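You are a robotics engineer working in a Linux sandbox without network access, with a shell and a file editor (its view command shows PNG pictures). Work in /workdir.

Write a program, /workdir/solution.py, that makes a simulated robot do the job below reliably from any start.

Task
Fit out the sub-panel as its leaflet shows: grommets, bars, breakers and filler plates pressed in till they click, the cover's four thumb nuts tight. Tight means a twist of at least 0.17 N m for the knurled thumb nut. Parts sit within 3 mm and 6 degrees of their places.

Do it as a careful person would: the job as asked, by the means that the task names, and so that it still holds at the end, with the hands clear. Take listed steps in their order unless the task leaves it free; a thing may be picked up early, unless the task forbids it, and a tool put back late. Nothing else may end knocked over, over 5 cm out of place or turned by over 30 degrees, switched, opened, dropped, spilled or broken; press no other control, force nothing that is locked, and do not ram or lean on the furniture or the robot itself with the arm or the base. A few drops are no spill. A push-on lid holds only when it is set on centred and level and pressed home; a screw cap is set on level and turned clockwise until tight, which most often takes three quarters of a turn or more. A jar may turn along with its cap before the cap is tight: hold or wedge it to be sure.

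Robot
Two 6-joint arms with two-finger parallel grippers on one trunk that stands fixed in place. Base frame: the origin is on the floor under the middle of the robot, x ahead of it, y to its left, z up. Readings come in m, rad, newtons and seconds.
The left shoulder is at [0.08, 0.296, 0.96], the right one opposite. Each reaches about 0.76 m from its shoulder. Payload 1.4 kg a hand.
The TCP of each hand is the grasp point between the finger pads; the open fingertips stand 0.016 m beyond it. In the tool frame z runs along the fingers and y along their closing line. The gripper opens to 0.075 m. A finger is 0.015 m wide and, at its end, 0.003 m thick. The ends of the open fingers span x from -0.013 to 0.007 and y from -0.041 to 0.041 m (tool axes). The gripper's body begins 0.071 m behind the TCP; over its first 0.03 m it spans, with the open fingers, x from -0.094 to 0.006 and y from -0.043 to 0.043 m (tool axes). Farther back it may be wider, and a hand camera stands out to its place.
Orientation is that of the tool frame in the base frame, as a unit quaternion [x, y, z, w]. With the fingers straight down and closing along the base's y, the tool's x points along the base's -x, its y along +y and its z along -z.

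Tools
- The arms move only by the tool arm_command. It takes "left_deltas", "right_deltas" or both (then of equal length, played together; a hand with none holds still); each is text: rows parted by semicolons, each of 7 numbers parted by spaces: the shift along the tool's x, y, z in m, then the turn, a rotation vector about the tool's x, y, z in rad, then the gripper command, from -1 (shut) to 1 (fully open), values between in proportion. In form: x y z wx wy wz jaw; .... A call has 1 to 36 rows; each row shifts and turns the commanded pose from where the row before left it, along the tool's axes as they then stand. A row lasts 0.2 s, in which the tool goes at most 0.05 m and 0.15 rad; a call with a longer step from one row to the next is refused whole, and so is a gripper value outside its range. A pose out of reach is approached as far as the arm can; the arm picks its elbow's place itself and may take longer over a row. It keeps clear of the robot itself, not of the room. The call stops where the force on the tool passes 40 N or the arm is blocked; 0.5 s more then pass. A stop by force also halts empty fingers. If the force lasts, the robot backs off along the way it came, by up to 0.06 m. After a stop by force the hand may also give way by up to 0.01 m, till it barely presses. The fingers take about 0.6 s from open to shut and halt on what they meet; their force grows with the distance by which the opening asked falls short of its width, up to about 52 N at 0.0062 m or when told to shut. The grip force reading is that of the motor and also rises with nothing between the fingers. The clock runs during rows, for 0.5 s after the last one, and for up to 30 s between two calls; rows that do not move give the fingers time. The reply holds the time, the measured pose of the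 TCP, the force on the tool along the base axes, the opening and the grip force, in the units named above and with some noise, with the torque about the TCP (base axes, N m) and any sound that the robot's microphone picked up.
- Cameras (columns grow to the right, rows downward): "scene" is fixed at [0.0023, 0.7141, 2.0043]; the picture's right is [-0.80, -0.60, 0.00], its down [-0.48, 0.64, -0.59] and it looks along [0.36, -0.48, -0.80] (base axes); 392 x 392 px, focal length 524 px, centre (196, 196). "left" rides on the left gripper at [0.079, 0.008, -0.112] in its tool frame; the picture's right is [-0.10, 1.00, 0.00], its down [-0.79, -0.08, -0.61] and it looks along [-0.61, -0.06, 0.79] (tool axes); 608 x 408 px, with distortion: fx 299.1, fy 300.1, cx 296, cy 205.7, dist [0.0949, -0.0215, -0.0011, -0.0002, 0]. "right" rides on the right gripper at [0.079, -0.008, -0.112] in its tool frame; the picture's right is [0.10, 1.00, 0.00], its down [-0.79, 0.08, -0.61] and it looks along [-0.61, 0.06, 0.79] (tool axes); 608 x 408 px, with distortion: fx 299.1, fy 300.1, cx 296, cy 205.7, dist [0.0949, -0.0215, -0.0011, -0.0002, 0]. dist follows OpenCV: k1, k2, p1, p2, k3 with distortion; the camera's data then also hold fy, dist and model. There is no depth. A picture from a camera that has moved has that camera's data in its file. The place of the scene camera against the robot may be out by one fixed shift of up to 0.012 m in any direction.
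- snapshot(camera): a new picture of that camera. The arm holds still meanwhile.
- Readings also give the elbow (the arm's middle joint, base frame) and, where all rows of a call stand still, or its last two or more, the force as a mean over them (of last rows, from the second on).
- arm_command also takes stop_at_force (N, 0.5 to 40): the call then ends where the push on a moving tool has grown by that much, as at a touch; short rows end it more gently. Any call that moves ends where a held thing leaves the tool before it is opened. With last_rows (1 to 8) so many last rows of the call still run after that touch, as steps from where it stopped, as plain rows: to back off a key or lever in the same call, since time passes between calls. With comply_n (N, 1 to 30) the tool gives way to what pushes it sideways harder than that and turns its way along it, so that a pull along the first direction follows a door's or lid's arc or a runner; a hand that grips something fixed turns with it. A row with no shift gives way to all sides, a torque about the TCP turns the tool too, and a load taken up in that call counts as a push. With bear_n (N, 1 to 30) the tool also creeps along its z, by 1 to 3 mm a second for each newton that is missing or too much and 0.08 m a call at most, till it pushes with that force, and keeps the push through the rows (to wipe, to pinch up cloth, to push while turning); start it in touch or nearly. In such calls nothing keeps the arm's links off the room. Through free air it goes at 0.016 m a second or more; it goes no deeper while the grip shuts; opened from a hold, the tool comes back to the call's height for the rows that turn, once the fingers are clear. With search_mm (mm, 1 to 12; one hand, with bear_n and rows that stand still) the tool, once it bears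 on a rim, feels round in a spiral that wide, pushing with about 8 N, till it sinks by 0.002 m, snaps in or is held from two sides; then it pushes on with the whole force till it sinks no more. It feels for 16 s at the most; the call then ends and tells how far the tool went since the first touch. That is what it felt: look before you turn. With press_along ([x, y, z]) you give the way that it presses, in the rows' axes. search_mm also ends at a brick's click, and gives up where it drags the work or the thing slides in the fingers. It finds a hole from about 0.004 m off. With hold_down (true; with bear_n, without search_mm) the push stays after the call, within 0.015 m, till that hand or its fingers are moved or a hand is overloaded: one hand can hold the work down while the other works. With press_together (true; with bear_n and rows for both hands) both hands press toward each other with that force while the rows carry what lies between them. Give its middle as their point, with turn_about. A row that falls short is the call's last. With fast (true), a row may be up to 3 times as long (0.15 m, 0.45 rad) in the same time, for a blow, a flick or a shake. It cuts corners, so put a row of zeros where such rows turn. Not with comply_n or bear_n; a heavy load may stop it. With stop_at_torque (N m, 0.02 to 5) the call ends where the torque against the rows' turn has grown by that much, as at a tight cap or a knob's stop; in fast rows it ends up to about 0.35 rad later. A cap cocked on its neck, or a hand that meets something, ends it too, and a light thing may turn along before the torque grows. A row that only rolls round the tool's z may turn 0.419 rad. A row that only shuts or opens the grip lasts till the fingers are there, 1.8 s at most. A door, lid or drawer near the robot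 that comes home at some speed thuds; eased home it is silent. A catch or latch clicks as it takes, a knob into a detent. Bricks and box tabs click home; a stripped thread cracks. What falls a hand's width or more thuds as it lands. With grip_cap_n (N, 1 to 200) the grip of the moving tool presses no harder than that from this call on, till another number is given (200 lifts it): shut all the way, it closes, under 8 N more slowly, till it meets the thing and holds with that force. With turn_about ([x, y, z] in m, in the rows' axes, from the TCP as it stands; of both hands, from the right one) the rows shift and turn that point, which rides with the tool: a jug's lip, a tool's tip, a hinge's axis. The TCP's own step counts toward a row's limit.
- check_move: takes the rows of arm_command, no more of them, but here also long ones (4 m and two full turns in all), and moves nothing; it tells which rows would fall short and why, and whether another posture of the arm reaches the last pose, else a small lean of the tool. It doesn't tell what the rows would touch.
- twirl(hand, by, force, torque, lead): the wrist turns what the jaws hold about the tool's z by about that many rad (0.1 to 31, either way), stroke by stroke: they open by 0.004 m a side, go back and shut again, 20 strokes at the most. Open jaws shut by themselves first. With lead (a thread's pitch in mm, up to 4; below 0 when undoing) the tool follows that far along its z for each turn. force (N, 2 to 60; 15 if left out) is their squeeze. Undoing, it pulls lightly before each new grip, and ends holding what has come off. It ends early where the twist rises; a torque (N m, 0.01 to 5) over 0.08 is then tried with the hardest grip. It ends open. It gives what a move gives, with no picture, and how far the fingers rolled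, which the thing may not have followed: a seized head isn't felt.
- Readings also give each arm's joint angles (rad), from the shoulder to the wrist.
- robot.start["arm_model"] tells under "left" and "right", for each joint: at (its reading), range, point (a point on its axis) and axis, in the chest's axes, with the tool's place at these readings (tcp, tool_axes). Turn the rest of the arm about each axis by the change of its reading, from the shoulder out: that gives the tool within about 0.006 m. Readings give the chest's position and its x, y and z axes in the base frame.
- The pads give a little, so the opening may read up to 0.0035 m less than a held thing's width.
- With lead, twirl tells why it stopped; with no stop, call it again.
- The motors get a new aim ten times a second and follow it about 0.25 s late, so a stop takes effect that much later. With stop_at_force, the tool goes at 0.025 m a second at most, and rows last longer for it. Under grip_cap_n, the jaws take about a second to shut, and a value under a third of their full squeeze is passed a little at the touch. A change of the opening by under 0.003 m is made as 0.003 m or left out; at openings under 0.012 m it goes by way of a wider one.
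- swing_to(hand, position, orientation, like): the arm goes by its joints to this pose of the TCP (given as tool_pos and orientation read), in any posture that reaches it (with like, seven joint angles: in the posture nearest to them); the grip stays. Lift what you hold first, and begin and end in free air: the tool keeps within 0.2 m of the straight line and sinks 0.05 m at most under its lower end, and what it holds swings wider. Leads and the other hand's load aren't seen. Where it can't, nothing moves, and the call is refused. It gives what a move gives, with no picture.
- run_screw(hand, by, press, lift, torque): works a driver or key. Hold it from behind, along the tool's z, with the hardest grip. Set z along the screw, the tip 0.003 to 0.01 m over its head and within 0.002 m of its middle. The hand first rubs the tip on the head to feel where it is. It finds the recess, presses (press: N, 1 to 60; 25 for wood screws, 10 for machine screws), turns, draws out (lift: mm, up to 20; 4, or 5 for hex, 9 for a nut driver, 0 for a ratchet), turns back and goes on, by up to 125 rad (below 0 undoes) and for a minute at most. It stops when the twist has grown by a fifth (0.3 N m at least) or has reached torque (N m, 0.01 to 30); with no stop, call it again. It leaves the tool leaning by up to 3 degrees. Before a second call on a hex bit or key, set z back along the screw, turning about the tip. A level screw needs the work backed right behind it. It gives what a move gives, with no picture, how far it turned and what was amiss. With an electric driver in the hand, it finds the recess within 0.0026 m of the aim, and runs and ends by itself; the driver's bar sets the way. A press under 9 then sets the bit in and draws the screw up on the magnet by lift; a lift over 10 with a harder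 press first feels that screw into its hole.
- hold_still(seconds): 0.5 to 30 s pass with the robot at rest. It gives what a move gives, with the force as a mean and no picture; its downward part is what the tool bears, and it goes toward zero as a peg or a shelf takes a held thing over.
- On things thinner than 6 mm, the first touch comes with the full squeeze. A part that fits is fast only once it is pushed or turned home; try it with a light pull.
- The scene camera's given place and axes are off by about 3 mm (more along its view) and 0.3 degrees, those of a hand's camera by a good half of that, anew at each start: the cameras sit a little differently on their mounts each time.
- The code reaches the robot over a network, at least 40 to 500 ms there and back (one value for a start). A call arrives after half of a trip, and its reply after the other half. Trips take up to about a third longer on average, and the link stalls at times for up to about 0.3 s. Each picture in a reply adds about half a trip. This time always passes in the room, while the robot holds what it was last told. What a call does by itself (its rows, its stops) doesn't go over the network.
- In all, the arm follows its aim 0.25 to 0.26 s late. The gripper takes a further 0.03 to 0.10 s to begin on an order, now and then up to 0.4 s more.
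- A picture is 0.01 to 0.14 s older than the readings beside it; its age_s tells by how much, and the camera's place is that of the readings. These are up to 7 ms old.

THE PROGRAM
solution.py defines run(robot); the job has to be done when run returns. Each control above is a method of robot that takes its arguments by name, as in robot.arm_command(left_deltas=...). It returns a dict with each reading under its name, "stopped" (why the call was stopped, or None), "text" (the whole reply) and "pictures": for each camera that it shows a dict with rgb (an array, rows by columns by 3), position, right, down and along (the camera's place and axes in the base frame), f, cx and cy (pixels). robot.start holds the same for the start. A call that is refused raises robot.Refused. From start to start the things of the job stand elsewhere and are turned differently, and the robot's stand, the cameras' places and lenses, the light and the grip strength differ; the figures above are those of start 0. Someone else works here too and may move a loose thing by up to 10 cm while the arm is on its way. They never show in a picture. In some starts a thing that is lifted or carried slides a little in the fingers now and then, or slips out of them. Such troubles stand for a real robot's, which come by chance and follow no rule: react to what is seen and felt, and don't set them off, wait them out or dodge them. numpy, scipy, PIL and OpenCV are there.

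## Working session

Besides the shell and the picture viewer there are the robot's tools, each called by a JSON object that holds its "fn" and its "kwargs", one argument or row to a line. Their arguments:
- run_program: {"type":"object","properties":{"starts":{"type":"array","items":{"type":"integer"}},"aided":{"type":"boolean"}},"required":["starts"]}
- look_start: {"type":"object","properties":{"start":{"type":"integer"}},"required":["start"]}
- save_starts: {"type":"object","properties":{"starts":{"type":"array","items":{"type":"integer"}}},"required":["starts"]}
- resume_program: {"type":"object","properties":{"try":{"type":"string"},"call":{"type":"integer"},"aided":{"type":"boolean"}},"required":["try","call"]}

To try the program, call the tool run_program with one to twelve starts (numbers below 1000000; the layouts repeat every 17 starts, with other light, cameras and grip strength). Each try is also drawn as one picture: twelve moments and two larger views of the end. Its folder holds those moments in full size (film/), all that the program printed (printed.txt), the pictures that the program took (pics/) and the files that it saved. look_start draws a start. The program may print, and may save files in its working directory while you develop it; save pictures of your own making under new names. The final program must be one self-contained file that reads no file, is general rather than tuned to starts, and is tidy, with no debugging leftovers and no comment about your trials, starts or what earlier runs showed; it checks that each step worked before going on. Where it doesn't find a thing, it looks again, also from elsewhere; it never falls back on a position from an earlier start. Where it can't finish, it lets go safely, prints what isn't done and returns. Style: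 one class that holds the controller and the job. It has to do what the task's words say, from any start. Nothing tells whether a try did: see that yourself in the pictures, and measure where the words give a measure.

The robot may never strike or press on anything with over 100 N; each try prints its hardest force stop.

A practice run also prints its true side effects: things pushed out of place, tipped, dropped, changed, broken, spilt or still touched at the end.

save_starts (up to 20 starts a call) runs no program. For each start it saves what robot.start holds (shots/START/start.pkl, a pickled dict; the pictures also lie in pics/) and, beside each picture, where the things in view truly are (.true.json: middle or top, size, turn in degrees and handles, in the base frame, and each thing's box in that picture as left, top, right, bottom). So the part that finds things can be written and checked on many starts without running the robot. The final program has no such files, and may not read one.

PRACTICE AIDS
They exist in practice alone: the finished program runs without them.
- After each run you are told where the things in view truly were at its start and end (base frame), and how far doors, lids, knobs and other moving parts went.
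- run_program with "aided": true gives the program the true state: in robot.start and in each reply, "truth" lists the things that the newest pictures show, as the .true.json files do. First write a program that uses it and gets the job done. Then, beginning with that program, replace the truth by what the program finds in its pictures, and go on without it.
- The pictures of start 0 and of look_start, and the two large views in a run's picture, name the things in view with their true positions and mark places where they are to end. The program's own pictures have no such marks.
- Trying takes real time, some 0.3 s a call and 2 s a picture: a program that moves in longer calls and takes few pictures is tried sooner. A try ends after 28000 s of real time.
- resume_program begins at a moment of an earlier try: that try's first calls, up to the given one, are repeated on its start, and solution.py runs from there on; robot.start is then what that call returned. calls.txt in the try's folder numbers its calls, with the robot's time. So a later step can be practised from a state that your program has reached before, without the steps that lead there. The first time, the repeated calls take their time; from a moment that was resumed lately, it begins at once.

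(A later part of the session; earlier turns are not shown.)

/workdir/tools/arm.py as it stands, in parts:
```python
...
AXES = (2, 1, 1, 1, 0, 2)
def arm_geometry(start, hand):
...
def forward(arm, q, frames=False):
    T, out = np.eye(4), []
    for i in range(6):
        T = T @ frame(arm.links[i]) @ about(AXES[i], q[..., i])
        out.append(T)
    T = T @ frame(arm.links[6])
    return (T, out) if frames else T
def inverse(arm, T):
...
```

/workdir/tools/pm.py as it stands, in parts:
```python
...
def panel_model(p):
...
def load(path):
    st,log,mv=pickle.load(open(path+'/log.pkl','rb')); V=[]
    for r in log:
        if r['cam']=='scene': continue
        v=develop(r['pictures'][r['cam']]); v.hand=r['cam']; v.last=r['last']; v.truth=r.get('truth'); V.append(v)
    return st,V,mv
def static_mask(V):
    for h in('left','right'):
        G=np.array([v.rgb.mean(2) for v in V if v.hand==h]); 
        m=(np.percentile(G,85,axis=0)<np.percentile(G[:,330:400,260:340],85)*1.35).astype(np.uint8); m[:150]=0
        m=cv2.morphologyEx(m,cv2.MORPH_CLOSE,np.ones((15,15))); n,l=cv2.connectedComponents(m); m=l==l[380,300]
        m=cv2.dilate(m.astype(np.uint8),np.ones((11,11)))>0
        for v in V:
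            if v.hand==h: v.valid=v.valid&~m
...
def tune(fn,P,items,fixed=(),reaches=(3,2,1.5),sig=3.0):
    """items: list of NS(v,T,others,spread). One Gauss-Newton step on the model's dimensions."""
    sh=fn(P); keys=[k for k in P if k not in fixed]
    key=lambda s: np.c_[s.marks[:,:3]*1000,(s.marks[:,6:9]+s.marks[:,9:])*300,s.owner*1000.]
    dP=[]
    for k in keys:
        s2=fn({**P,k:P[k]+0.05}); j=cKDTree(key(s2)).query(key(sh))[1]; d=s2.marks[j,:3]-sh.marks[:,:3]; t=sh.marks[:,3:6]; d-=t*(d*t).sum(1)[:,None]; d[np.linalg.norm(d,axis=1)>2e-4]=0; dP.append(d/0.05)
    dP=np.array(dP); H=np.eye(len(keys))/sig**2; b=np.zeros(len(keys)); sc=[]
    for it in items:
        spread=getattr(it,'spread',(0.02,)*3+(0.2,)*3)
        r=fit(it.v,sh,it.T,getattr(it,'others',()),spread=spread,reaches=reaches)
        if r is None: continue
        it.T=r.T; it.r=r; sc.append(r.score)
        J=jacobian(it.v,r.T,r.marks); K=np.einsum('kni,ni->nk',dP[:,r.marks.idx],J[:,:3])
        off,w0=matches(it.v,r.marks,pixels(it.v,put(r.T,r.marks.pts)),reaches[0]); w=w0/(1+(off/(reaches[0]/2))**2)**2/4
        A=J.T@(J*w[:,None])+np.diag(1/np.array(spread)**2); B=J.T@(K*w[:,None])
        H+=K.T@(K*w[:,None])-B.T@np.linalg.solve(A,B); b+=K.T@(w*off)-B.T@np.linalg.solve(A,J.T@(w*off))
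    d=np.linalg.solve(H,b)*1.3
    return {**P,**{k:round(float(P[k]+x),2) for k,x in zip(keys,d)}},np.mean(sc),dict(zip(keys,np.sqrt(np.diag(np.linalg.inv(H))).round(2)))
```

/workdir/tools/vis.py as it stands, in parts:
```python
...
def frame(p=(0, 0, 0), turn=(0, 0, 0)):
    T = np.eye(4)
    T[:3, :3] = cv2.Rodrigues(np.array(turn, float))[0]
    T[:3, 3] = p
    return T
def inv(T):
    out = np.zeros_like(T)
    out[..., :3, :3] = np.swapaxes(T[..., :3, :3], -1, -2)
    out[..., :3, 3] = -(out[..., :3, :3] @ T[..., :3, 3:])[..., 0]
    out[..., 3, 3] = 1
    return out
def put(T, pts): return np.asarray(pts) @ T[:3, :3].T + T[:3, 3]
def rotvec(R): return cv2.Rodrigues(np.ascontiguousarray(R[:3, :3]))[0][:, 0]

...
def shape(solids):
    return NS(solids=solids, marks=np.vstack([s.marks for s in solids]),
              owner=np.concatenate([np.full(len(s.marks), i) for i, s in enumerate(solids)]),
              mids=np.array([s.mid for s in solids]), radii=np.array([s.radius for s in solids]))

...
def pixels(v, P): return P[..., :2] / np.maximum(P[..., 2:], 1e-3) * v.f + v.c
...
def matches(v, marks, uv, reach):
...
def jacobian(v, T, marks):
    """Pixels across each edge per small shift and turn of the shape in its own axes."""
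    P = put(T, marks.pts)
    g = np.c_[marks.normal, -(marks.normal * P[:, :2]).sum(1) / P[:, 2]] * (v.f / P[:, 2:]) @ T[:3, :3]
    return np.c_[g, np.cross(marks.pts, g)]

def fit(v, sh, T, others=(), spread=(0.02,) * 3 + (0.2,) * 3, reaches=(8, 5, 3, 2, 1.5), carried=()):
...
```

```bash
cd /workdir && ls runs/004_start0/pics | head -50; ls runs/007_start15 runs/007_start15/pics | head -30; cat tools/mont.py tools/crop.py; cat solution.py | tail -30
```

```text
000_left.json
000_left.png
000_right.json
000_right.png
000_scene.json
000_scene.png
005_right.json
005_right.png
007_right.json
007_right.png
009_right.json
009_right.png
012_right.json
012_right.png
014_right.json
014_right.png
016_right.json
016_right.png
019_right.json
019_right.png
021_right.json
021_right.png
023_right.json
023_right.png
027_right.json
027_right.png
029_right.json
029_right.png
032_right.json
032_right.png
034_right.json
034_right.png
036_right.json
036_right.png
040_right.json
040_right.png
042_left.json
042_left.png
045_left.json
045_left.png
047_left.json
047_left.png
050_left.json
050_left.png
052_left.json
052_left.png
runs/007_start15:
calls.txt
film
film.png
log.pkl
log.txt
pics
printed.txt
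solution.py

runs/007_start15/pics:
000_left.json
000_left.png
000_right.json
000_right.png
000_scene.json
000_scene.png
003_right.json
003_right.png
007_right.json
007_right.png
010_right.json
010_right.png
014_right.json
014_right.png
017_right.json
017_right.png
021_right.json
021_right.png
024_right.json
import sys, cv2, numpy as np
out=sys.argv[1]; cols=int(sys.argv[2]); sc=float(sys.argv[3]); rot=int(sys.argv[4]); fs=sys.argv[5:]
ims=[]
for f in fs:
    im=cv2.imread(f)
    if rot: im=cv2.rotate(im,cv2.ROTATE_180)
    im=cv2.resize(im,None,fx=sc,fy=sc,interpolation=cv2.INTER_CUBIC if sc>1 else cv2.INTER_AREA)
    cv2.putText(im,'/'.join(f.split('/')[-3::2])[:-4],(3,14),0,0.45,(0,255,255),1)
    ims.append(im)
H=max(i.shape[0] for i in ims);W=max(i.shape[1] for i in ims)
ims=[cv2.copyMakeBorder(i,0,H-i.shape[0],0,W-i.shape[1],0) for i in ims]
while len(ims)%cols: ims.append(np.zeros_like(ims[0]))
cv2.imwrite(out,np.vstack([np.hstack(ims[i:i+cols]) for i in range(0,len(ims),cols)]))
import sys, cv2, numpy as np
# crop.py out cols scale  file:x0,y0,x1,y1 ... (coordinates in the 180deg-rotated picture)
out=sys.argv[1]; cols=int(sys.argv[2]); sc=float(sys.argv[3]); ims=[]
for a in sys.argv[4:]:
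    f,b=a.split(':'); x0,y0,x1,y1=map(int,b.split(','))
    im=cv2.rotate(cv2.imread(f),cv2.ROTATE_180)[y0:y1,x0:x1]
    im=(255*(im/255.)**0.7).astype(np.uint8)
    ims.append(cv2.resize(im,None,fx=sc,fy=sc,interpolation=cv2.INTER_CUBIC))
H=max(i.shape[0] for i in ims);W=max(i.shape[1] for i in ims)
ims=[cv2.copyMakeBorder(i,0,H-i.shape[0],0,W-i.shape[1],0) for i in ims]
while len(ims)%cols: ims.append(np.zeros_like(ims[0]))
cv2.imwrite(out,np.vstack([np.hstack(ims[i:i+cols]) for i in range(0,len(ims),cols)]))
        for t in np.arange(1,n+1)/n:
            X=T0@frame(turn=rv*t);X[:3,3]=T0[:3,3]*(1-t)+T[:3,3]*t;Ts.append(X)
        return s.play(h,Ts,jaw,**k)
    def snap(s,c):
        r=dict(s.r.snapshot(camera=c)); r['cam']=c; r['last']={k:v for k,v in s.last.items() if k not in('pictures','truth')}; s.log.append(r); return r
    def save(s): pickle.dump((s.r.start,s.log,s.moves),open('log.pkl','wb'))
DOWN=np.diag([-1.,1,-1,1])
def tool(p,az,tilt,roll=0): return frame(p)@about(2,np.radians(az))@about(1,-np.radians(tilt))@DOWN@about(2,np.radians(roll))
def polar(h,az,r,z,tilt,roll=0):
    sg=1 if h=='left' else -1; a=np.radians(az)*sg
    return tool([0.06+r*np.cos(a),0.3*sg+r*np.sin(a),z],az*sg,tilt,roll)
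def run(robot):
    x=E(robot); rng=np.random.default_rng(1)
    C={15:np.array([0.41,0.03,0.78]),6:np.array([0.41,-0.03,0.78])}[15 if x.T('right')[2,3]<0.95 else 6]
    for h in('right','left'): x.line(h,polar(h,20,0.25,1.0,5),-1)
    for h in('right','left'):
        A=x.arm[h]; M=inv(x.T(h))@develop(x.snap(h)['pictures'][h]).read
        qs=[]
        while len(qs)<36:
            p=C+[rng.uniform(-.2,.1),rng.uniform(-.25,.25),rng.uniform(.1,.22)]
            T=frame(p)@about(2,(a:=rng.uniform(-3.2,3.2)))@about(1,rng.uniform(0,0.8))@about(2,-a+rng.uniform(-2.5,2.5))@DOWN
            q=inverse(A,T); cam=T@M; c=put(inv(cam),C); uv=c[:2]/c[2]
            if slack(A,q)>0.12 and cam[2,3]>0.92 and put(T,[-0.09,0,-0.07])[2]>0.92 and c[2]>0 and abs(uv[0])<0.55 and -0.55<uv[1]<-0.1: qs.append(q)
        q=inverse(A,x.c[h])
        while qs:
            q=qs.pop(int(np.argmin([np.abs(a-q).sum() for a in qs])))
            T=forward(A,q); 
            x.joint(h,q); x.play(h,[x.c[h]]); x.snap(h)
        T=x.c[h].copy(); x.line(h,frame([0,0,max(0,0.93-T[2,3])])@T); x.joint(h,inverse(A,polar(h,20,0.25,1.0,5)))
    x.save()
```

View /workdir/start0/pics/000_scene.png

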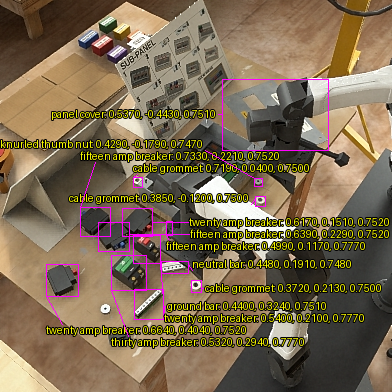

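```bash
cd /workdir && python tools/mont.py /tmp/m.png 3 0.9 1 runs/004_start0/pics/0{19,23,29,34,42,45,47,50,52}_*.png
```

```text
(no output)
```

View /tmp/m.png

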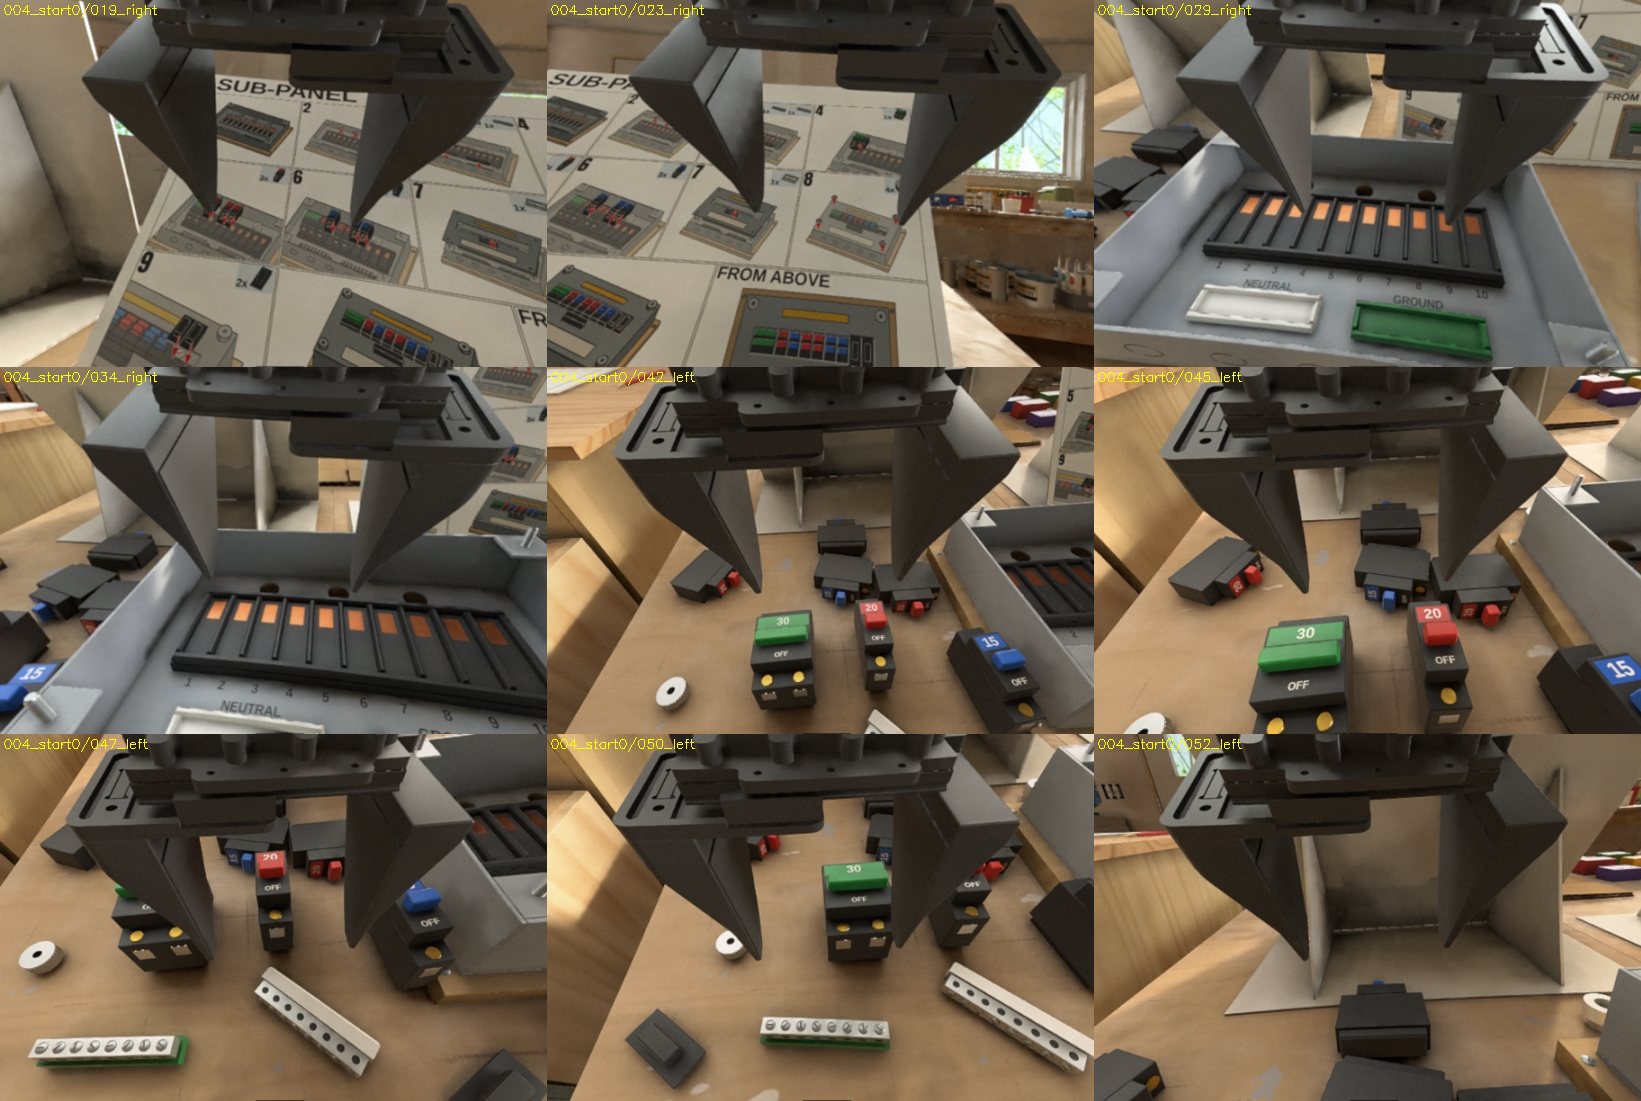

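```bash
cd /workdir/tools && cat > calfit.py <<'EOF'
from pm import *
from scipy.optimize import least_squares
P,C=pickle.load(open('../data/cal1.pkl','rb'))
print(len(C),C[0].keys())
MASS=[(1,[0,0,0.13],1.2),(2,[-0.04,0,0.12],0.9),(3,[0,0,0.04],0.4),(4,[0,0,0.02],0.4),(5,[0,0,0.07],0.6)]
def torque(arm,q):
    T,F=forward(arm,q,True); tau=np.zeros(q.shape)
    for j in range(6):
        ax=F[j][...,:3,AXES[j]]; o=F[j][...,:3,3]
        for l,c,m in MASS:
            if l>=j:
                p=F[l][...,:3,:3]@np.array(c)+F[l][...,:3,3]
                tau[...,j]+=(np.cross(p-o,[0,0,-9.81*m])*ax).sum(-1)
    return tau
for s in (15,6):
    st=pickle.load(open(f'../runs/007_start{s}/log.pkl','rb'))[0]
    D={}
    for h in('left','right'):
        arm=arm_geometry(st,h); c=[x for x in C if x['s']==s and x['hand']==h and x['score']>0.45]
        q=np.array([(np.array(x['last'][h+'_joint angles'])[[0,1,3,4,5,6]]-arm.zero)*arm.sign for x in c])
        read=np.array([x['read'] for x in c]); M=(inv(forward(arm,q))@read); 
        M0=np.eye(4); M0[:3,3]=M[:,:3,3].mean(0); M0[:3,:3]=Rot.from_matrix(M[:,:3,:3]).mean().as_matrix()
        q=inverse(arm,read@inv(M0))
        D[h]=NS(arm=arm,q=q,M=M0,T=np.array([x['T'] for x in c]),tau=torque(arm,q),L=np.array([np.linalg.cholesky(np.linalg.inv(np.linalg.inv(x['info'])+np.diag([1e-4]*3+[1e-3]*3)**2)).T for x in c]))
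        print(s,h,len(c),'mount spread',M[:,:3,3].std(0).round(5))
    T0=D['left'].M; T0=(forward(D['left'].arm,D['left'].q)@D['left'].M@D['left'].T)[0]
    for mode in('none','off','off+flex','off+flex+play','off+flex+play+gain','all'):
        def errs(x):
            Pn=T0@frame(x[:3],x[3:6]); out=[]; pr=[]
            for k,h in enumerate(D):
                d=D[h]; y=x[7+k*60:7+(k+1)*60]
                dq=0*d.q
                if 'off' in mode or mode=='all': dq=dq+y[6:12]
                if 'flex' in mode or mode=='all': dq=dq+y[12:18]*d.tau
                if 'play' in mode or mode=='all': dq=dq+y[18:24]*np.tanh(d.tau/0.1)
                if 'gain' in mode or mode=='all': dq=dq+y[24:30]*(d.q-d.q.mean(0))
                if mode=='all': dq=dq+y[30:36]*np.sin(d.q)+y[36:42]*np.cos(d.q)
                cam=forward(d.arm,d.q+dq)@d.M@frame(y[:3],y[3:6])
                Tm=d.T.copy(); Tm[:,:3,3]*=1+x[6]
                E=inv(Tm)@inv(cam)@Pn
                e=np.c_[E[:,:3,3],Rot.from_matrix(E[:,:3,:3]).as_rotvec()]; out.append(e); pr+=[y[:3]/0.002,y[3:6]/0.004,y[6:]/0.05]
            return out,np.concatenate(pr)
        def f(x):
            e,pr=errs(x); return np.r_[np.concatenate([np.einsum('nij,nj->ni',D[h].L,e[k]).ravel() for k,h in enumerate(D)]),pr]
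        r=least_squares(f,np.zeros(127),loss='soft_l1',x_scale=0.01); e=np.vstack(errs(r.x)[0])
        print(s,mode,'cost',round(r.cost),'rms mm',(np.median(np.abs(e[:,:3]),0)*1480).round(2),'deg',np.degrees(np.median(np.abs(e[:,3:]),0)*1.48).round(2),'scale',r.x[6].round(4))
        if mode in('off+flex','off+flex+play'):
            Pn=T0@frame(r.x[:3],r.x[3:6]); print(' panel',Pn[:3,3].round(4),Pn[:3,2].round(4))
            for k in range(2):
                y=r.x[7+k*60:]; print('  mount',(y[:3]*1000).round(1),np.degrees(y[3:6]).round(2),'off',np.degrees(y[6:12]).round(2),'flex',np.degrees(y[12:18]).round(2),'play',np.degrees(y[18:24]).round(2))
EOF
time python calfit.py
```

```text
146 dict_keys(['s', 'hand', 'read', 'T', 'info', 'score', 'last'])
15 left 35 mount spread [0.00048 0.00032 0.00031]
15 right 36 mount spread [0.00055 0.00039 0.00032]
15 none cost 3385 rms mm [2.56 3.63 4.74] deg [1.01 0.53 0.35] scale -0.0214
15 off cost 683 rms mm [0.85 0.74 0.49] deg [0.22 0.23 0.17] scale -0.0201
15 off+flex cost 576 rms mm [0.74 0.72 0.49] deg [0.17 0.11 0.18] scale -0.0232
 panel [0.4187 0.0224 0.7537] [0.0242 0.002  0.9997]
  mount [-0.3 -0.5  1.5] [-0.16 -0.09 -0.06] off [ 1.3  -0.    0.86 -1.17  1.81 -0.49] flex [-0.    0.07  0.08  0.46  0.78 -0.  ] play [ 0.  0. -0. -0.  0.  0.]
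  mount [-0.8 -0.4  3.5] [ 0.15 -0.1  -0.05] off [ 0.83  0.29  0.27 -1.14  1.13 -0.07] flex [ 0.    0.05 -0.08  0.67  1.22  0.  ] play [0. 0. 0. 0. 0. 0.]
15 off+flex+play cost 525 rms mm [0.7  0.65 0.38] deg [0.17 0.15 0.19] scale -0.0237
 panel [0.4182 0.0223 0.7538] [0.0247 0.0025 0.9997]
  mount [-0.3 -0.2  1.4] [-0.16 -0.1  -0.07] off [ 1.24 -0.02  0.73 -1.35  1.79 -0.6 ] flex [ 0.    0.06 -0.01  0.25 -0.52  0.  ] play [ 0.   -0.02  0.73  0.17  0.3  -0.  ]
  mount [-0.8 -0.4  3.5] [ 0.13 -0.1  -0.04] off [ 0.88  0.13  0.13 -1.08  1.15 -0.06] flex [-0.    0.06 -0.08  0.59  1.18 -0.  ] play [-0.    0.13  0.13  0.09  0.03  0.  ]
15 off+flex+play+gain cost 495 rms mm [0.78 0.6  0.36] deg [0.15 0.14 0.15] scale -0.027
15 all cost 467 rms mm [0.71 0.56 0.37] deg [0.16 0.14 0.16] scale -0.0287
6 left 35 mount spread [0.00032 0.00026 0.0003 ]
6 right 34 mount spread [0.00043 0.00027 0.00023]
6 none cost 4978 rms mm [7.39 4.8  5.71] deg [0.49 1.02 0.37] scale -0.0345
6 off cost 656 rms mm [0.97 0.74 0.47] deg [0.2  0.17 0.21] scale -0.0155
6 off+flex cost 590 rms mm [0.88 0.75 0.39] deg [0.17 0.15 0.19] scale -0.0166
 panel [ 0.4296 -0.0242  0.7503] [ 0.0196 -0.0014  0.9998]
  mount [-0.7  0.7 -2.1] [-0.05  0.28  0.21] off [ 0.24  0.57  0.06 -2.96 -1.91 -0.43] flex [-0.    0.03  0.17  0.24  0.79  0.  ] play [-0.  0.  0. -0.  0. -0.]
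  mount [ 2.3 -0.2 -2.8] [-0.09  0.01 -0.07] off [ 0.67  0.74  0.17 -3.66 -0.37 -3.18] flex [-0.    0.   -0.02  0.63  1.6   0.  ] play [0. 0. 0. 0. 0. 0.]
6 off+flex+play cost 555 rms mm [0.82 0.64 0.42] deg [0.17 0.14 0.2 ] scale -0.0165
 panel [ 0.4294 -0.0238  0.7496] [ 0.0195 -0.0013  0.9998]
  mount [-0.5  0.6 -2.3] [-0.05  0.27  0.2 ] off [ 0.25  0.24  0.41 -3.28 -1.92 -0.46] flex [ 0.    0.03  0.06  0.31 -0.15 -0.  ] play [-0.    0.24  0.41  0.11  0.23 -0.  ]
  mount [ 2.4 -0.6 -2.5] [-0.1  -0.   -0.08] off [ 0.72  0.36  0.15 -3.75 -0.37 -3.21] flex [-0.    0.   -0.03  0.7  -0.12  0.  ] play [-0.    0.36  0.15 -0.01  0.34  0.  ]
6 off+flex+play+gain cost 533 rms mm [0.72 0.68 0.39] deg [0.21 0.13 0.18] scale -0.0145
6 all cost 490 rms mm [0.81 0.54 0.33] deg [0.17 0.13 0.18] scale -0.016
real	0m23.279s
user	0m44.950s
sys	0m0.270s
```

```bash
cd /workdir/tools && cat > ba.py <<'EOF'
from pm import *
MASS=[(1,[0,0,0.13],1.2),(2,[-0.04,0,0.12],0.9),(3,[0,0,0.04],0.4),(4,[0,0,0.02],0.4),(5,[0,0,0.07],0.6)]
def torque(arm,q):
    T,F=forward(arm,q,True); tau=np.zeros(q.shape)
    for j in range(6):
        ax=F[j][...,:3,AXES[j]]; o=F[j][...,:3,3]
        for l,c,m in MASS:
            if l>=j:
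                p=F[l][...,:3,:3]@np.array(c)+F[l][...,:3,3]
                tau[...,j]+=(np.cross(p-o,[0,0,-9.81*m])*ax).sum(-1)
    return tau
def vec(E): return np.r_[E[:3,3],rotvec(E)]
def dims_jac(fn,P,keys):
    sh=fn(P); key=lambda s: np.c_[s.marks[:,:3]*1000,(s.marks[:,6:9]+s.marks[:,9:])*300,s.owner*1000.]
    dP=[]
    for k in keys:
        s2=fn({**P,k:P[k]+0.05}); j=cKDTree(key(s2)).query(key(sh))[1]; d=s2.marks[j,:3]-sh.marks[:,:3]; t=sh.marks[:,3:6]; d-=t*(d*t).sum(1)[:,None]; d[np.linalg.norm(d,axis=1)>2e-4]=0; dP.append(d/0.05)
    return sh,np.array(dP)
if __name__=='__main__':
    P,C=pickle.load(open('../data/cal1.pkl','rb')); P={k:v*0.978 for k,v in P.items()}
    items=[];G={}
    for s in(15,6):
        st,V,_=load(f'../runs/007_start{s}'); static_mask(V)
        for h in('left','right'):
            arm=arm_geometry(st,h); vs=[v for v in V if v.hand==h]
            q=np.array([(np.array(v.last[h+'_joint angles'])[[0,1,3,4,5,6]]-arm.zero)*arm.sign for v in vs]); M=inv(forward(arm,q))@np.array([v.read for v in vs])
            M0=np.eye(4); M0[:3,3]=M[:,:3,3].mean(0); M0[:3,:3]=Rot.from_matrix(M[:,:3,:3]).mean().as_matrix()
            for v in vs:
                c=[x for x in C if x['s']==s and np.allclose(x['read'],v.read) and x['score']>0.45]
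                if c:
                    T=c[0]['T'].copy(); T[:3,3]*=0.978; q=inverse(arm,v.read@inv(M0))
                    items.append(NS(v=v,T=T,s=s,h=h,arm=arm,M=M0,q=q,tau=torque(arm,q)))
    pickle.dump((P,items),open('/tmp/items.pkl','wb'))
EOF
python ba.py && cat > ba2.py <<'EOF'
from ba import *
import sys
P,items=pickle.load(open('/tmp/items.pkl','rb'))
keys=list(P); nk=len(keys)
# globals: per start 6 (panel), per arm 6 mount + 6 off + f ; shared flex 6, play 6
NA=13; iS={15:0,6:6}; iA={(s,h):12+NA*k for k,(s,h) in enumerate([(s,h) for s in(15,6) for h in('left','right')])}; iF=12+4*NA; N=iF+12
base={}
for s in iS:
    it=[i for i in items if i.s==s][5]; T=it.v.read@it.T; base[s]=frame([T[0,3],T[1,3],0.754],[0,0,np.arctan2(T[1,0],T[0,0])])
def pred(x,it):
    a=x[iA[it.s,it.h]:]; p=x[iS[it.s]:]
    cam=forward(it.arm,it.q+a[6:12]+x[iF:iF+6]*it.tau+x[iF+6:iF+12]*np.tanh(it.tau/0.1))@it.M@frame(a[:3],a[3:6])
    return inv(cam)@base[it.s]@frame(p[:3],p[3:6])
sig=np.r_[[.1,.1,.02,float(sys.argv[1]),float(sys.argv[1]),.3]*2,([.002]*3+[.004]*3+[.05]*6+[float(sys.argv[2])])*4,[.02]*12]
x=np.zeros(N); f0={id(i):i.v.f for i in items}
for rnd in range(5):
    sh,dP=dims_jac(panel_model,P,keys)
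    H=np.diag(np.r_[1/sig**2,np.ones(nk)/4]); b=np.r_[-x/sig**2,np.zeros(nk)]; E=[];sc=[]
    for it in items:
        it.v.f=f0[id(it)]*(1+x[iA[it.s,it.h]+12])
        r=fit(it.v,sh,it.T,reaches=(2.5,1.5)); it.T=r.T; sc.append(r.score)
        J=jacobian(it.v,r.T,r.marks); K=np.einsum('kni,ni->nk',dP[:,r.marks.idx],J[:,:3]); uv=pixels(it.v,put(r.T,r.marks.pts))
        off,w0=matches(it.v,r.marks,uv,2.5); w=w0/(1+(off/1.0)**2)**2/4
        Tp=pred(x,it); e=vec(inv(r.T)@Tp); E.append(e)
        Gx=np.zeros((6,N))
        for k in [*range(iS[it.s],iS[it.s]+6),*range(iA[it.s,it.h],iA[it.s,it.h]+12),*range(iF,N)]:
            d=x.copy(); d[k]+=1e-5; Gx[:,k]=vec(inv(Tp)@pred(d,it))/1e-5
        Jg=np.c_[J@Gx,K]; Jg[:,iA[it.s,it.h]+12]=((uv-it.v.c)*r.marks.normal).sum(1); y=off-J@e
        A=J.T@(J*w[:,None])+np.diag(1/np.array([5e-4]*3+[2e-3]*3)**2); B=J.T@(Jg*w[:,None])
        H+=Jg.T@(Jg*w[:,None])-B.T@np.linalg.solve(A,B); b+=Jg.T@(w*y)-B.T@np.linalg.solve(A,J.T@(w*y))
    d=np.linalg.solve(H,b); x+=d[:N]; P={k:round(float(P[k]+1.3*v),2) for k,v in zip(keys,d[N:])}; E=np.array(E)
    print(rnd,np.mean(sc).round(3),(np.median(np.abs(E),0)*1480).round(2))
print(P); print('panel',x[:12].round(4))
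for k,i in iA.items(): print(k,(x[i:i+3]*1000).round(1),np.degrees(x[i+3:i+12]).round(2),x[i+12].round(4))
print('flex',np.degrees(x[iF:]).round(2))
pickle.dump((P,[i.T for i in items]),open('/tmp/ba_%s.pkl'%sys.argv[1],'wb'))
EOF
(OMP_NUM_THREADS=1 OPENBLAS_NUM_THREADS=1 python ba2.py 0.05 0.02 > /tmp/a.txt &  OMP_NUM_THREADS=1 OPENBLAS_NUM_THREADS=1 python ba2.py 0.0001 0.02 > /tmp/b.txt; wait); cat /tmp/a.txt /tmp/b.txt
```

```text
0 0.63 [ 8.12 11.69  7.98 61.45 24.02 23.12]
1 0.609 [ 1.27  1.51  1.11 18.26  7.72 44.97]
2 0.613 [ 1.37  1.03  0.96 19.82  6.84 41.44]
3 0.613 [ 1.49  1.    1.16 30.54 14.63 32.54]
4 0.614 [ 1.27  0.98  1.06 21.85  8.7  41.56]
{'W': 166.36, 'D': 104.9, 'H': 63.94, 'wall': 2.81, 'sx': 148.63, 'sy': 87.24, 'sd': 4.63, 'sh': 18.33, 'ear': 33.11, 'earT': 0.6, 'hx': 75.47, 'hy': 81.39, 'hd': 20.48, 'pitch': 26.41, 'ry0': -20.8, 'ry1': 52.55, 'rx': 136.57, 'plate': 11.14, 'rail': 18.36, 'rw': 4.39, 'tw': 13.12, 'ty0': 24.62, 'ty1': 47.8, 'seatx': 65.62, 'seatL': 99.84, 'seaty': -64.27, 'seatW': 25.25, 'seatH': 9.53, 'seatT': 3.42, 'bx': 181.33, 'by': 118.74, 'floor': 2.24, 'board': 4.19}
panel [-0.0053 -0.0013 -0.0023  0.      0.      0.     -0.0104  0.0248 -0.0026
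  0.      0.      0.    ]
(15, 'left') [-0.1 -0.9  1.4] [ 0.05 -0.13 -0.1   1.46 -2.19  0.95 -0.74  1.76 -0.78] 0.002
(15, 'right') [-3.7 -2.5  2.8] [-0.04  0.51 -0.84  0.15 -2.77  0.91 -1.27  0.96  0.77] 0.0058
(6, 'left') [ 0.8  1.1 -0. ] [ 0.37  0.15  0.09  0.01 -2.2   0.53 -2.35 -1.99 -0.41] 0.0002
(6, 'right') [ 2.5  0.6 -3.8] [ 0.32 -0.08 -0.18 -0.06 -2.44 -0.03 -2.44 -0.49 -3.63] 0.0106
flex [ 0.   -0.   -1.02  1.9  -0.67  0.    0.    3.6   3.43  0.07  0.32  0.  ]
0 0.63 [ 8.12 11.69  7.98 61.45 24.02 23.12]
1 0.609 [ 1.27  1.51  1.11 18.26  7.72 44.97]
2 0.614 [ 1.38  1.06  0.98 16.89  5.56 41.14]
3 0.613 [ 1.39  1.03  1.02 17.48  7.53 41.63]
4 0.613 [ 1.37  1.09  1.19 20.86  8.99 37.62]
{'W': 166.19, 'D': 104.78, 'H': 63.86, 'wall': 2.79, 'sx': 148.55, 'sy': 87.13, 'sd': 4.64, 'sh': 18.3, 'ear': 33.06, 'earT': 0.61, 'hx': 75.4, 'hy': 81.31, 'hd': 20.45, 'pitch': 26.38, 'ry0': -20.75, 'ry1': 52.52, 'rx': 136.44, 'plate': 11.11, 'rail': 18.28, 'rw': 4.37, 'tw': 13.11, 'ty0': 24.6, 'ty1': 47.77, 'seatx': 65.51, 'seatL': 99.8, 'seaty': -64.21, 'seatW': 25.22, 'seatH': 9.56, 'seatT': 3.42, 'bx': 181.2, 'by': 118.51, 'floor': 2.25, 'board': 4.0}
panel [-0.0044 -0.0032 -0.0089 -0.     -0.     -0.     -0.0115  0.0236 -0.0062
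 -0.     -0.     -0.    ]
(15, 'left') [-0.2 -0.7  0.7] [ 0.13 -0.11 -0.09  1.16  1.21  2.08 -0.87  1.66 -0.74] 0.0067
(15, 'right') [-5.7 -2.4  2.7] [-0.02  1.08 -1.56  0.3   0.45  2.18 -1.32  1.04  1.79] 0.006
(6, 'left') [-4.3  0.3  1. ] [ 0.23  1.64 -1.89  0.05  0.2   2.4  -2.71 -1.97  2.18] -0.0012
(6, 'right') [-2.  -1.7 -1.4] [ 0.08  1.21 -1.93  0.2  -0.53  2.43 -3.32 -0.42 -1.23] 0.0066
flex [-0.   -0.01 -0.84  1.7  -0.19 -0.   -0.    1.38  1.15  0.11  0.32 -0.  ]
```

```bash
cd /workdir/tools && sed -i 's|^def rotvec(R): .*|def rotvec(R): return Rot.from_matrix(R[..., :3, :3]).as_rotvec()|' vis.py && export OMP_NUM_THREADS=1 OPENBLAS_NUM_THREADS=1 && time (python ba2.py 0.05 0.02 > /tmp/a.txt &  python ba2.py 0.0001 0.02 > /tmp/b.txt; wait); cat /tmp/a.txt /tmp/b.txt
```

```text
0 0.63 [ 8.12 11.69  7.98 61.45 24.02 23.12]
1 0.632 [1.18 1.02 0.62 2.91 2.78 3.38]
2 0.632 [1.26 0.9  0.52 2.73 2.91 3.51]
3 0.633 [1.23 0.89 0.55 2.63 2.94 3.52]
4 0.634 [1.23 0.9  0.54 2.61 2.87 3.4 ]
{'W': 165.63, 'D': 105.49, 'H': 62.24, 'wall': 2.86, 'sx': 147.58, 'sy': 87.54, 'sd': 4.93, 'sh': 18.23, 'ear': 33.33, 'earT': 0.9, 'hx': 75.29, 'hy': 81.29, 'hd': 20.5, 'pitch': 26.31, 'ry0': -21.53, 'ry1': 52.34, 'rx': 136.14, 'plate': 10.61, 'rail': 17.97, 'rw': 4.4, 'tw': 13.05, 'ty0': 24.4, 'ty1': 47.68, 'seatx': 65.24, 'seatL': 99.37, 'seaty': -64.13, 'seatW': 25.46, 'seatH': 8.05, 'seatT': 3.42, 'bx': 180.67, 'by': 118.31, 'floor': 2.77, 'board': 3.49}
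panel [-0.0059 -0.005  -0.0043 -0.0219 -0.0008  0.0303 -0.0127  0.0211 -0.0041
 -0.0185  0.0025  0.0285]
(15, 'left') [-0.3 -1.1  0.9] [-0.22 -0.13 -0.09  1.3   0.51  1.37 -1.85  1.72 -0.46] 0.0
(15, 'right') [-1.3 -0.2  2. ] [ 0.09 -0.13 -0.05  0.59  0.29  0.79 -2.14  1.06 -0.32] 0.004
(6, 'left') [-0.4  0.4 -0.7] [-0.03  0.26  0.21  0.05  0.47  0.82 -3.18 -1.94 -0.49] -0.0022
(6, 'right') [ 2.1  0.  -2.7] [ 0.01 -0.03 -0.12  0.48 -0.11  0.87 -4.11 -0.47 -3.24] 0.0041
flex [-0.    0.03 -0.12  0.54 -0.45 -0.   -0.    0.19  0.62  0.11  0.26 -0.  ]
0 0.63 [ 8.12 11.69  7.98 61.45 24.02 23.12]
1 0.627 [1.1  1.11 0.92 4.39 4.24 3.73]
2 0.626 [1.22 0.9  0.93 4.19 4.58 3.56]
3 0.626 [1.18 0.92 0.94 4.18 4.32 3.57]
4 0.626 [1.14 0.88 0.89 4.03 4.24 3.55]
{'W': 166.1, 'D': 105.17, 'H': 62.89, 'wall': 2.84, 'sx': 148.16, 'sy': 87.14, 'sd': 4.73, 'sh': 18.26, 'ear': 33.24, 'earT': 0.8, 'hx': 75.44, 'hy': 81.06, 'hd': 20.53, 'pitch': 26.38, 'ry0': -21.36, 'ry1': 52.2, 'rx': 136.45, 'plate': 10.69, 'rail': 18.23, 'rw': 4.37, 'tw': 13.1, 'ty0': 24.43, 'ty1': 47.62, 'seatx': 65.45, 'seatL': 99.58, 'seaty': -64.26, 'seatW': 25.38, 'seatH': 8.78, 'seatT': 3.42, 'bx': 181.12, 'by': 118.45, 'floor': 2.57, 'board': 4.28}
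panel [-0.0062 -0.0031  0.0013 -0.0002 -0.      0.0324 -0.0122  0.0227  0.0011
 -0.0002  0.0001  0.0282]
(15, 'left') [-1.2 -0.8 -0.5] [-0.25 -0.03  0.02  1.39 -0.19  1.61 -1.84  1.62 -0.37] 0.0013
(15, 'right') [-0.9  0.1  1.3] [ 0.04 -0.18 -0.11  0.66 -0.42  1.14 -2.3   1.32 -0.52] 0.0031
(6, 'left') [-1.   0.8 -1.9] [-0.04  0.32  0.28  0.07 -0.09  1.08 -3.27 -2.04 -0.37] -0.0018
(6, 'right') [ 2.5  1.  -4. ] [-0.03 -0.08 -0.18  0.5  -0.54  0.96 -4.07 -0.26 -3.34] 0.0032
flex [-0.    0.05 -0.15  0.55 -0.97 -0.   -0.   -0.2   0.77  0.1   0.22 -0.  ]
real	0m37.111s
user	1m7.855s
sys	0m4.415s
```

```bash
cd /workdir/tools && cat > cal3.py <<'EOF'
from ba import *
from scipy.optimize import least_squares
_,items=pickle.load(open('/tmp/items.pkl','rb')); P,Ts=pickle.load(open('/tmp/ba_0.05.pkl','rb')); sh=panel_model(P)
for it,T in zip(items,Ts):
    r=fit(it.v,sh,T,reaches=(2.5,1.5)); it.T=r.T; it.info=r.info; it.score=r.score; it.v=None
pickle.dump((P,items),open('../data/cal2.pkl','wb'))
EOF
python cal3.py; cat > cal4.py <<'EOF'
from ba import *
from scipy.optimize import least_squares
P,items=pickle.load(open('../data/cal2.pkl','rb'))
def frames(y): 
    T=np.zeros(y.shape[:-1]+(4,4)); T[...,3,3]=1; T[...,:3,3]=y[...,:3]; T[...,:3,:3]=Rot.from_rotvec(y[...,3:]).as_matrix(); return T
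for s in(15,6):
  for h in('left','right'):
    c=[i for i in items if i.s==s and i.h==h]; arm=c[0].arm; q=np.array([i.q for i in c]); tau=np.array([i.tau for i in c]); T=np.array([i.T for i in c])
    L=np.array([np.linalg.cholesky(np.linalg.inv(np.linalg.inv(x.info)+np.diag([2e-4]*3+[1e-3]*3)**2)).T for x in c])
    W=(forward(arm,q)@c[0].M@T)[5]; W=frame([*W[:2,3],0.754],[0,0,np.arctan2(W[1,0],W[0,0])])
    dq=np.sign(np.diff(q,axis=0,prepend=q[:1]))
    for mode in('off','off dir','off flex play','off flex play dir','off flex play dir geo'):
        def errs(x):
            d=x[12:18]+('flex' in mode)*x[18:24]*tau+('play' in mode)*x[24:30]*np.tanh(tau/0.1)+('dir' in mode)*x[30:36]*dq
            A=arm
            if 'geo' in mode: A=NS(links=arm.links+np.r_[[[0,0,0]],x[36:51].reshape(5,3)*0.05,[[0,0,0]]])
            E=inv(T)@inv(forward(A,q+d)@c[0].M@frames(x[6:12]))@W@frames(x[:6]); return np.c_[E[:,:3,3],rotvec(E)]
        sig=np.r_[[1]*6,[.002]*3,[.004]*3,1e-4,[.05]*44]
        r=least_squares(lambda x:np.r_[np.einsum('nij,nj->ni',L,errs(x)).ravel(),x/sig],np.zeros(51),loss='soft_l1',x_scale=0.01); x=r.x
        print(s,h,mode.ljust(22),round(r.cost),(np.median(np.abs(errs(x)),0)*1480).round(1),'z',(x[2]*1000).round(1),'tilt',np.degrees(x[3:5]).round(2),'dir',np.degrees(x[30:36]).round(2) if mode=='off flex play dir' else '', (x[36:51]*50).round(1) if 'geo' in mode else '')
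EOF
python cal4.py
```

```text
Traceback (most recent call last):
  File "/workdir/tools/cal4.py", line 19, in <module>
    r=least_squares(lambda x:np.r_[np.einsum('nij,nj->ni',L,errs(x)).ravel(),x/sig],np.zeros(51),loss='soft_l1',x_scale=0.01); x=r.x
  File "/workdir/tools/cal4.py", line 19, in <lambda>
    r=least_squares(lambda x:np.r_[np.einsum('nij,nj->ni',L,errs(x)).ravel(),x/sig],np.zeros(51),loss='soft_l1',x_scale=0.01); x=r.x
                                                                             ~^~~~
ValueError: operands could not be broadcast together with shapes (51,) (57,) 
```

```bash
cd /workdir/tools && sed -i 's/\[.05\]\*44/[.05]*38/' cal4.py && export OMP_NUM_THREADS=1 OPENBLAS_NUM_THREADS=1 && python cal4.py
```

```text
15 left off                    191 [1.2 1.1 0.4 3.3 2.5 2.4] z -1.0 tilt [-1.26 -0.18] dir  
15 left off dir                104 [0.5 0.5 0.5 2.6 2.4 1.5] z 1.7 tilt [-1.23 -0.2 ] dir  
15 left off flex play          136 [1.  0.8 0.3 2.6 2.5 3.1] z -2.6 tilt [-1.32 -0.12] dir  
15 left off flex play dir      57 [0.4 0.3 0.4 1.5 1.4 1.3] z -1.9 tilt [-1.38 -0.08] dir [-0.12 -0.02 -0.   -0.01 -0.04 -0.04] 
15 left off flex play dir geo  49 [0.3 0.3 0.3 1.6 2.  1.7] z -2.2 tilt [-1.39 -0.03] dir  [ 0.6 -0.   0.  -0.  -0.   1.2  0.1 -0.   0.8  0.2 -0.   0.5  0.2 -0.4
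  1.1]
15 right off                    295 [0.7 0.7 0.6 3.  3.  3.7] z 2.8 tilt [-0.92  0.26] dir  
15 right off dir                204 [0.5 0.4 0.4 2.2 2.2 2.1] z 4.0 tilt [-0.96  0.18] dir  
15 right off flex play          253 [0.5 0.5 0.4 1.7 2.3 3.8] z 3.8 tilt [-0.88  0.2 ] dir  
15 right off flex play dir      168 [0.3 0.4 0.3 1.8 2.2 2. ] z 3.1 tilt [-0.91  0.14] dir [-0.14 -0.03 -0.   -0.01 -0.04 -0.03] 
15 right off flex play dir geo  163 [0.2 0.4 0.3 1.5 2.  1.9] z 3.3 tilt [-0.97  0.09] dir  [ 0.   0.  -0.   0.1  0.   0.9 -0.   0.   0.6  0.3  0.  -0.7  0.3 -0.
  0.7]
6 left off                    215 [1.3 0.9 0.5 2.8 3.  3.3] z -1.0 tilt [-1.14  0.08] dir  
6 left off dir                104 [0.4 0.5 0.5 2.5 2.8 1.6] z 0.9 tilt [-1.12  0.07] dir  
6 left off flex play          166 [1.  0.5 0.3 1.8 2.1 3.1] z -8.5 tilt [-1.52  0.46] dir  
6 left off flex play dir      58 [0.2 0.4 0.3 1.6 2.  1.2] z -2.7 tilt [-1.28  0.26] dir [-0.13 -0.01  0.   -0.01 -0.03 -0.03] 
6 left off flex play dir geo  51 [0.3 0.3 0.3 1.8 1.7 1.3] z -3.2 tilt [-1.38  0.32] dir  [ 0.8 -0.   0.   0.  -0.   0.8  0.1 -0.   1.1  0.1 -0.  -0.2  0.1  0.1
 -0.8]
6 right off                    261 [0.8 0.8 0.5 2.3 3.1 3.4] z 5.5 tilt [-0.69  0.36] dir  
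6 right off dir                188 [0.5 0.3 0.4 2.5 2.8 1.8] z 7.1 tilt [-0.61  0.37] dir  
6 right off flex play          224 [0.6 0.5 0.3 3.2 2.1 3.9] z 3.4 tilt [-0.71  0.2 ] dir  
6 right off flex play dir      173 [0.4 0.2 0.4 2.6 2.6 2. ] z 3.2 tilt [-0.74  0.19] dir [-0.12  0.    0.   -0.02 -0.05 -0.06] 
6 right off flex play dir geo  170 [0.4 0.2 0.4 2.4 2.2 2.1] z 2.4 tilt [-0.78  0.11] dir  [ 1.   0.1 -0.  -0.   0.1  0.4  0.3  0.1  0.5  0.1  0.1  0.9  0.1  0.3
 -2.1]
```

```bash
cd /workdir
P=runs/004_start0/pics; python tools/crop.py /tmp/m.png 3 3.4 $P/045_left.png:100,210,260,390 $P/045_left.png:280,140,440,320 $P/045_left.png:30,150,190,330 $P/047_left.png:20,228,220,408 $P/047_left.png:270,228,430,408 $P/050_left.png:70,228,230,408
```

```text
(no output)
```

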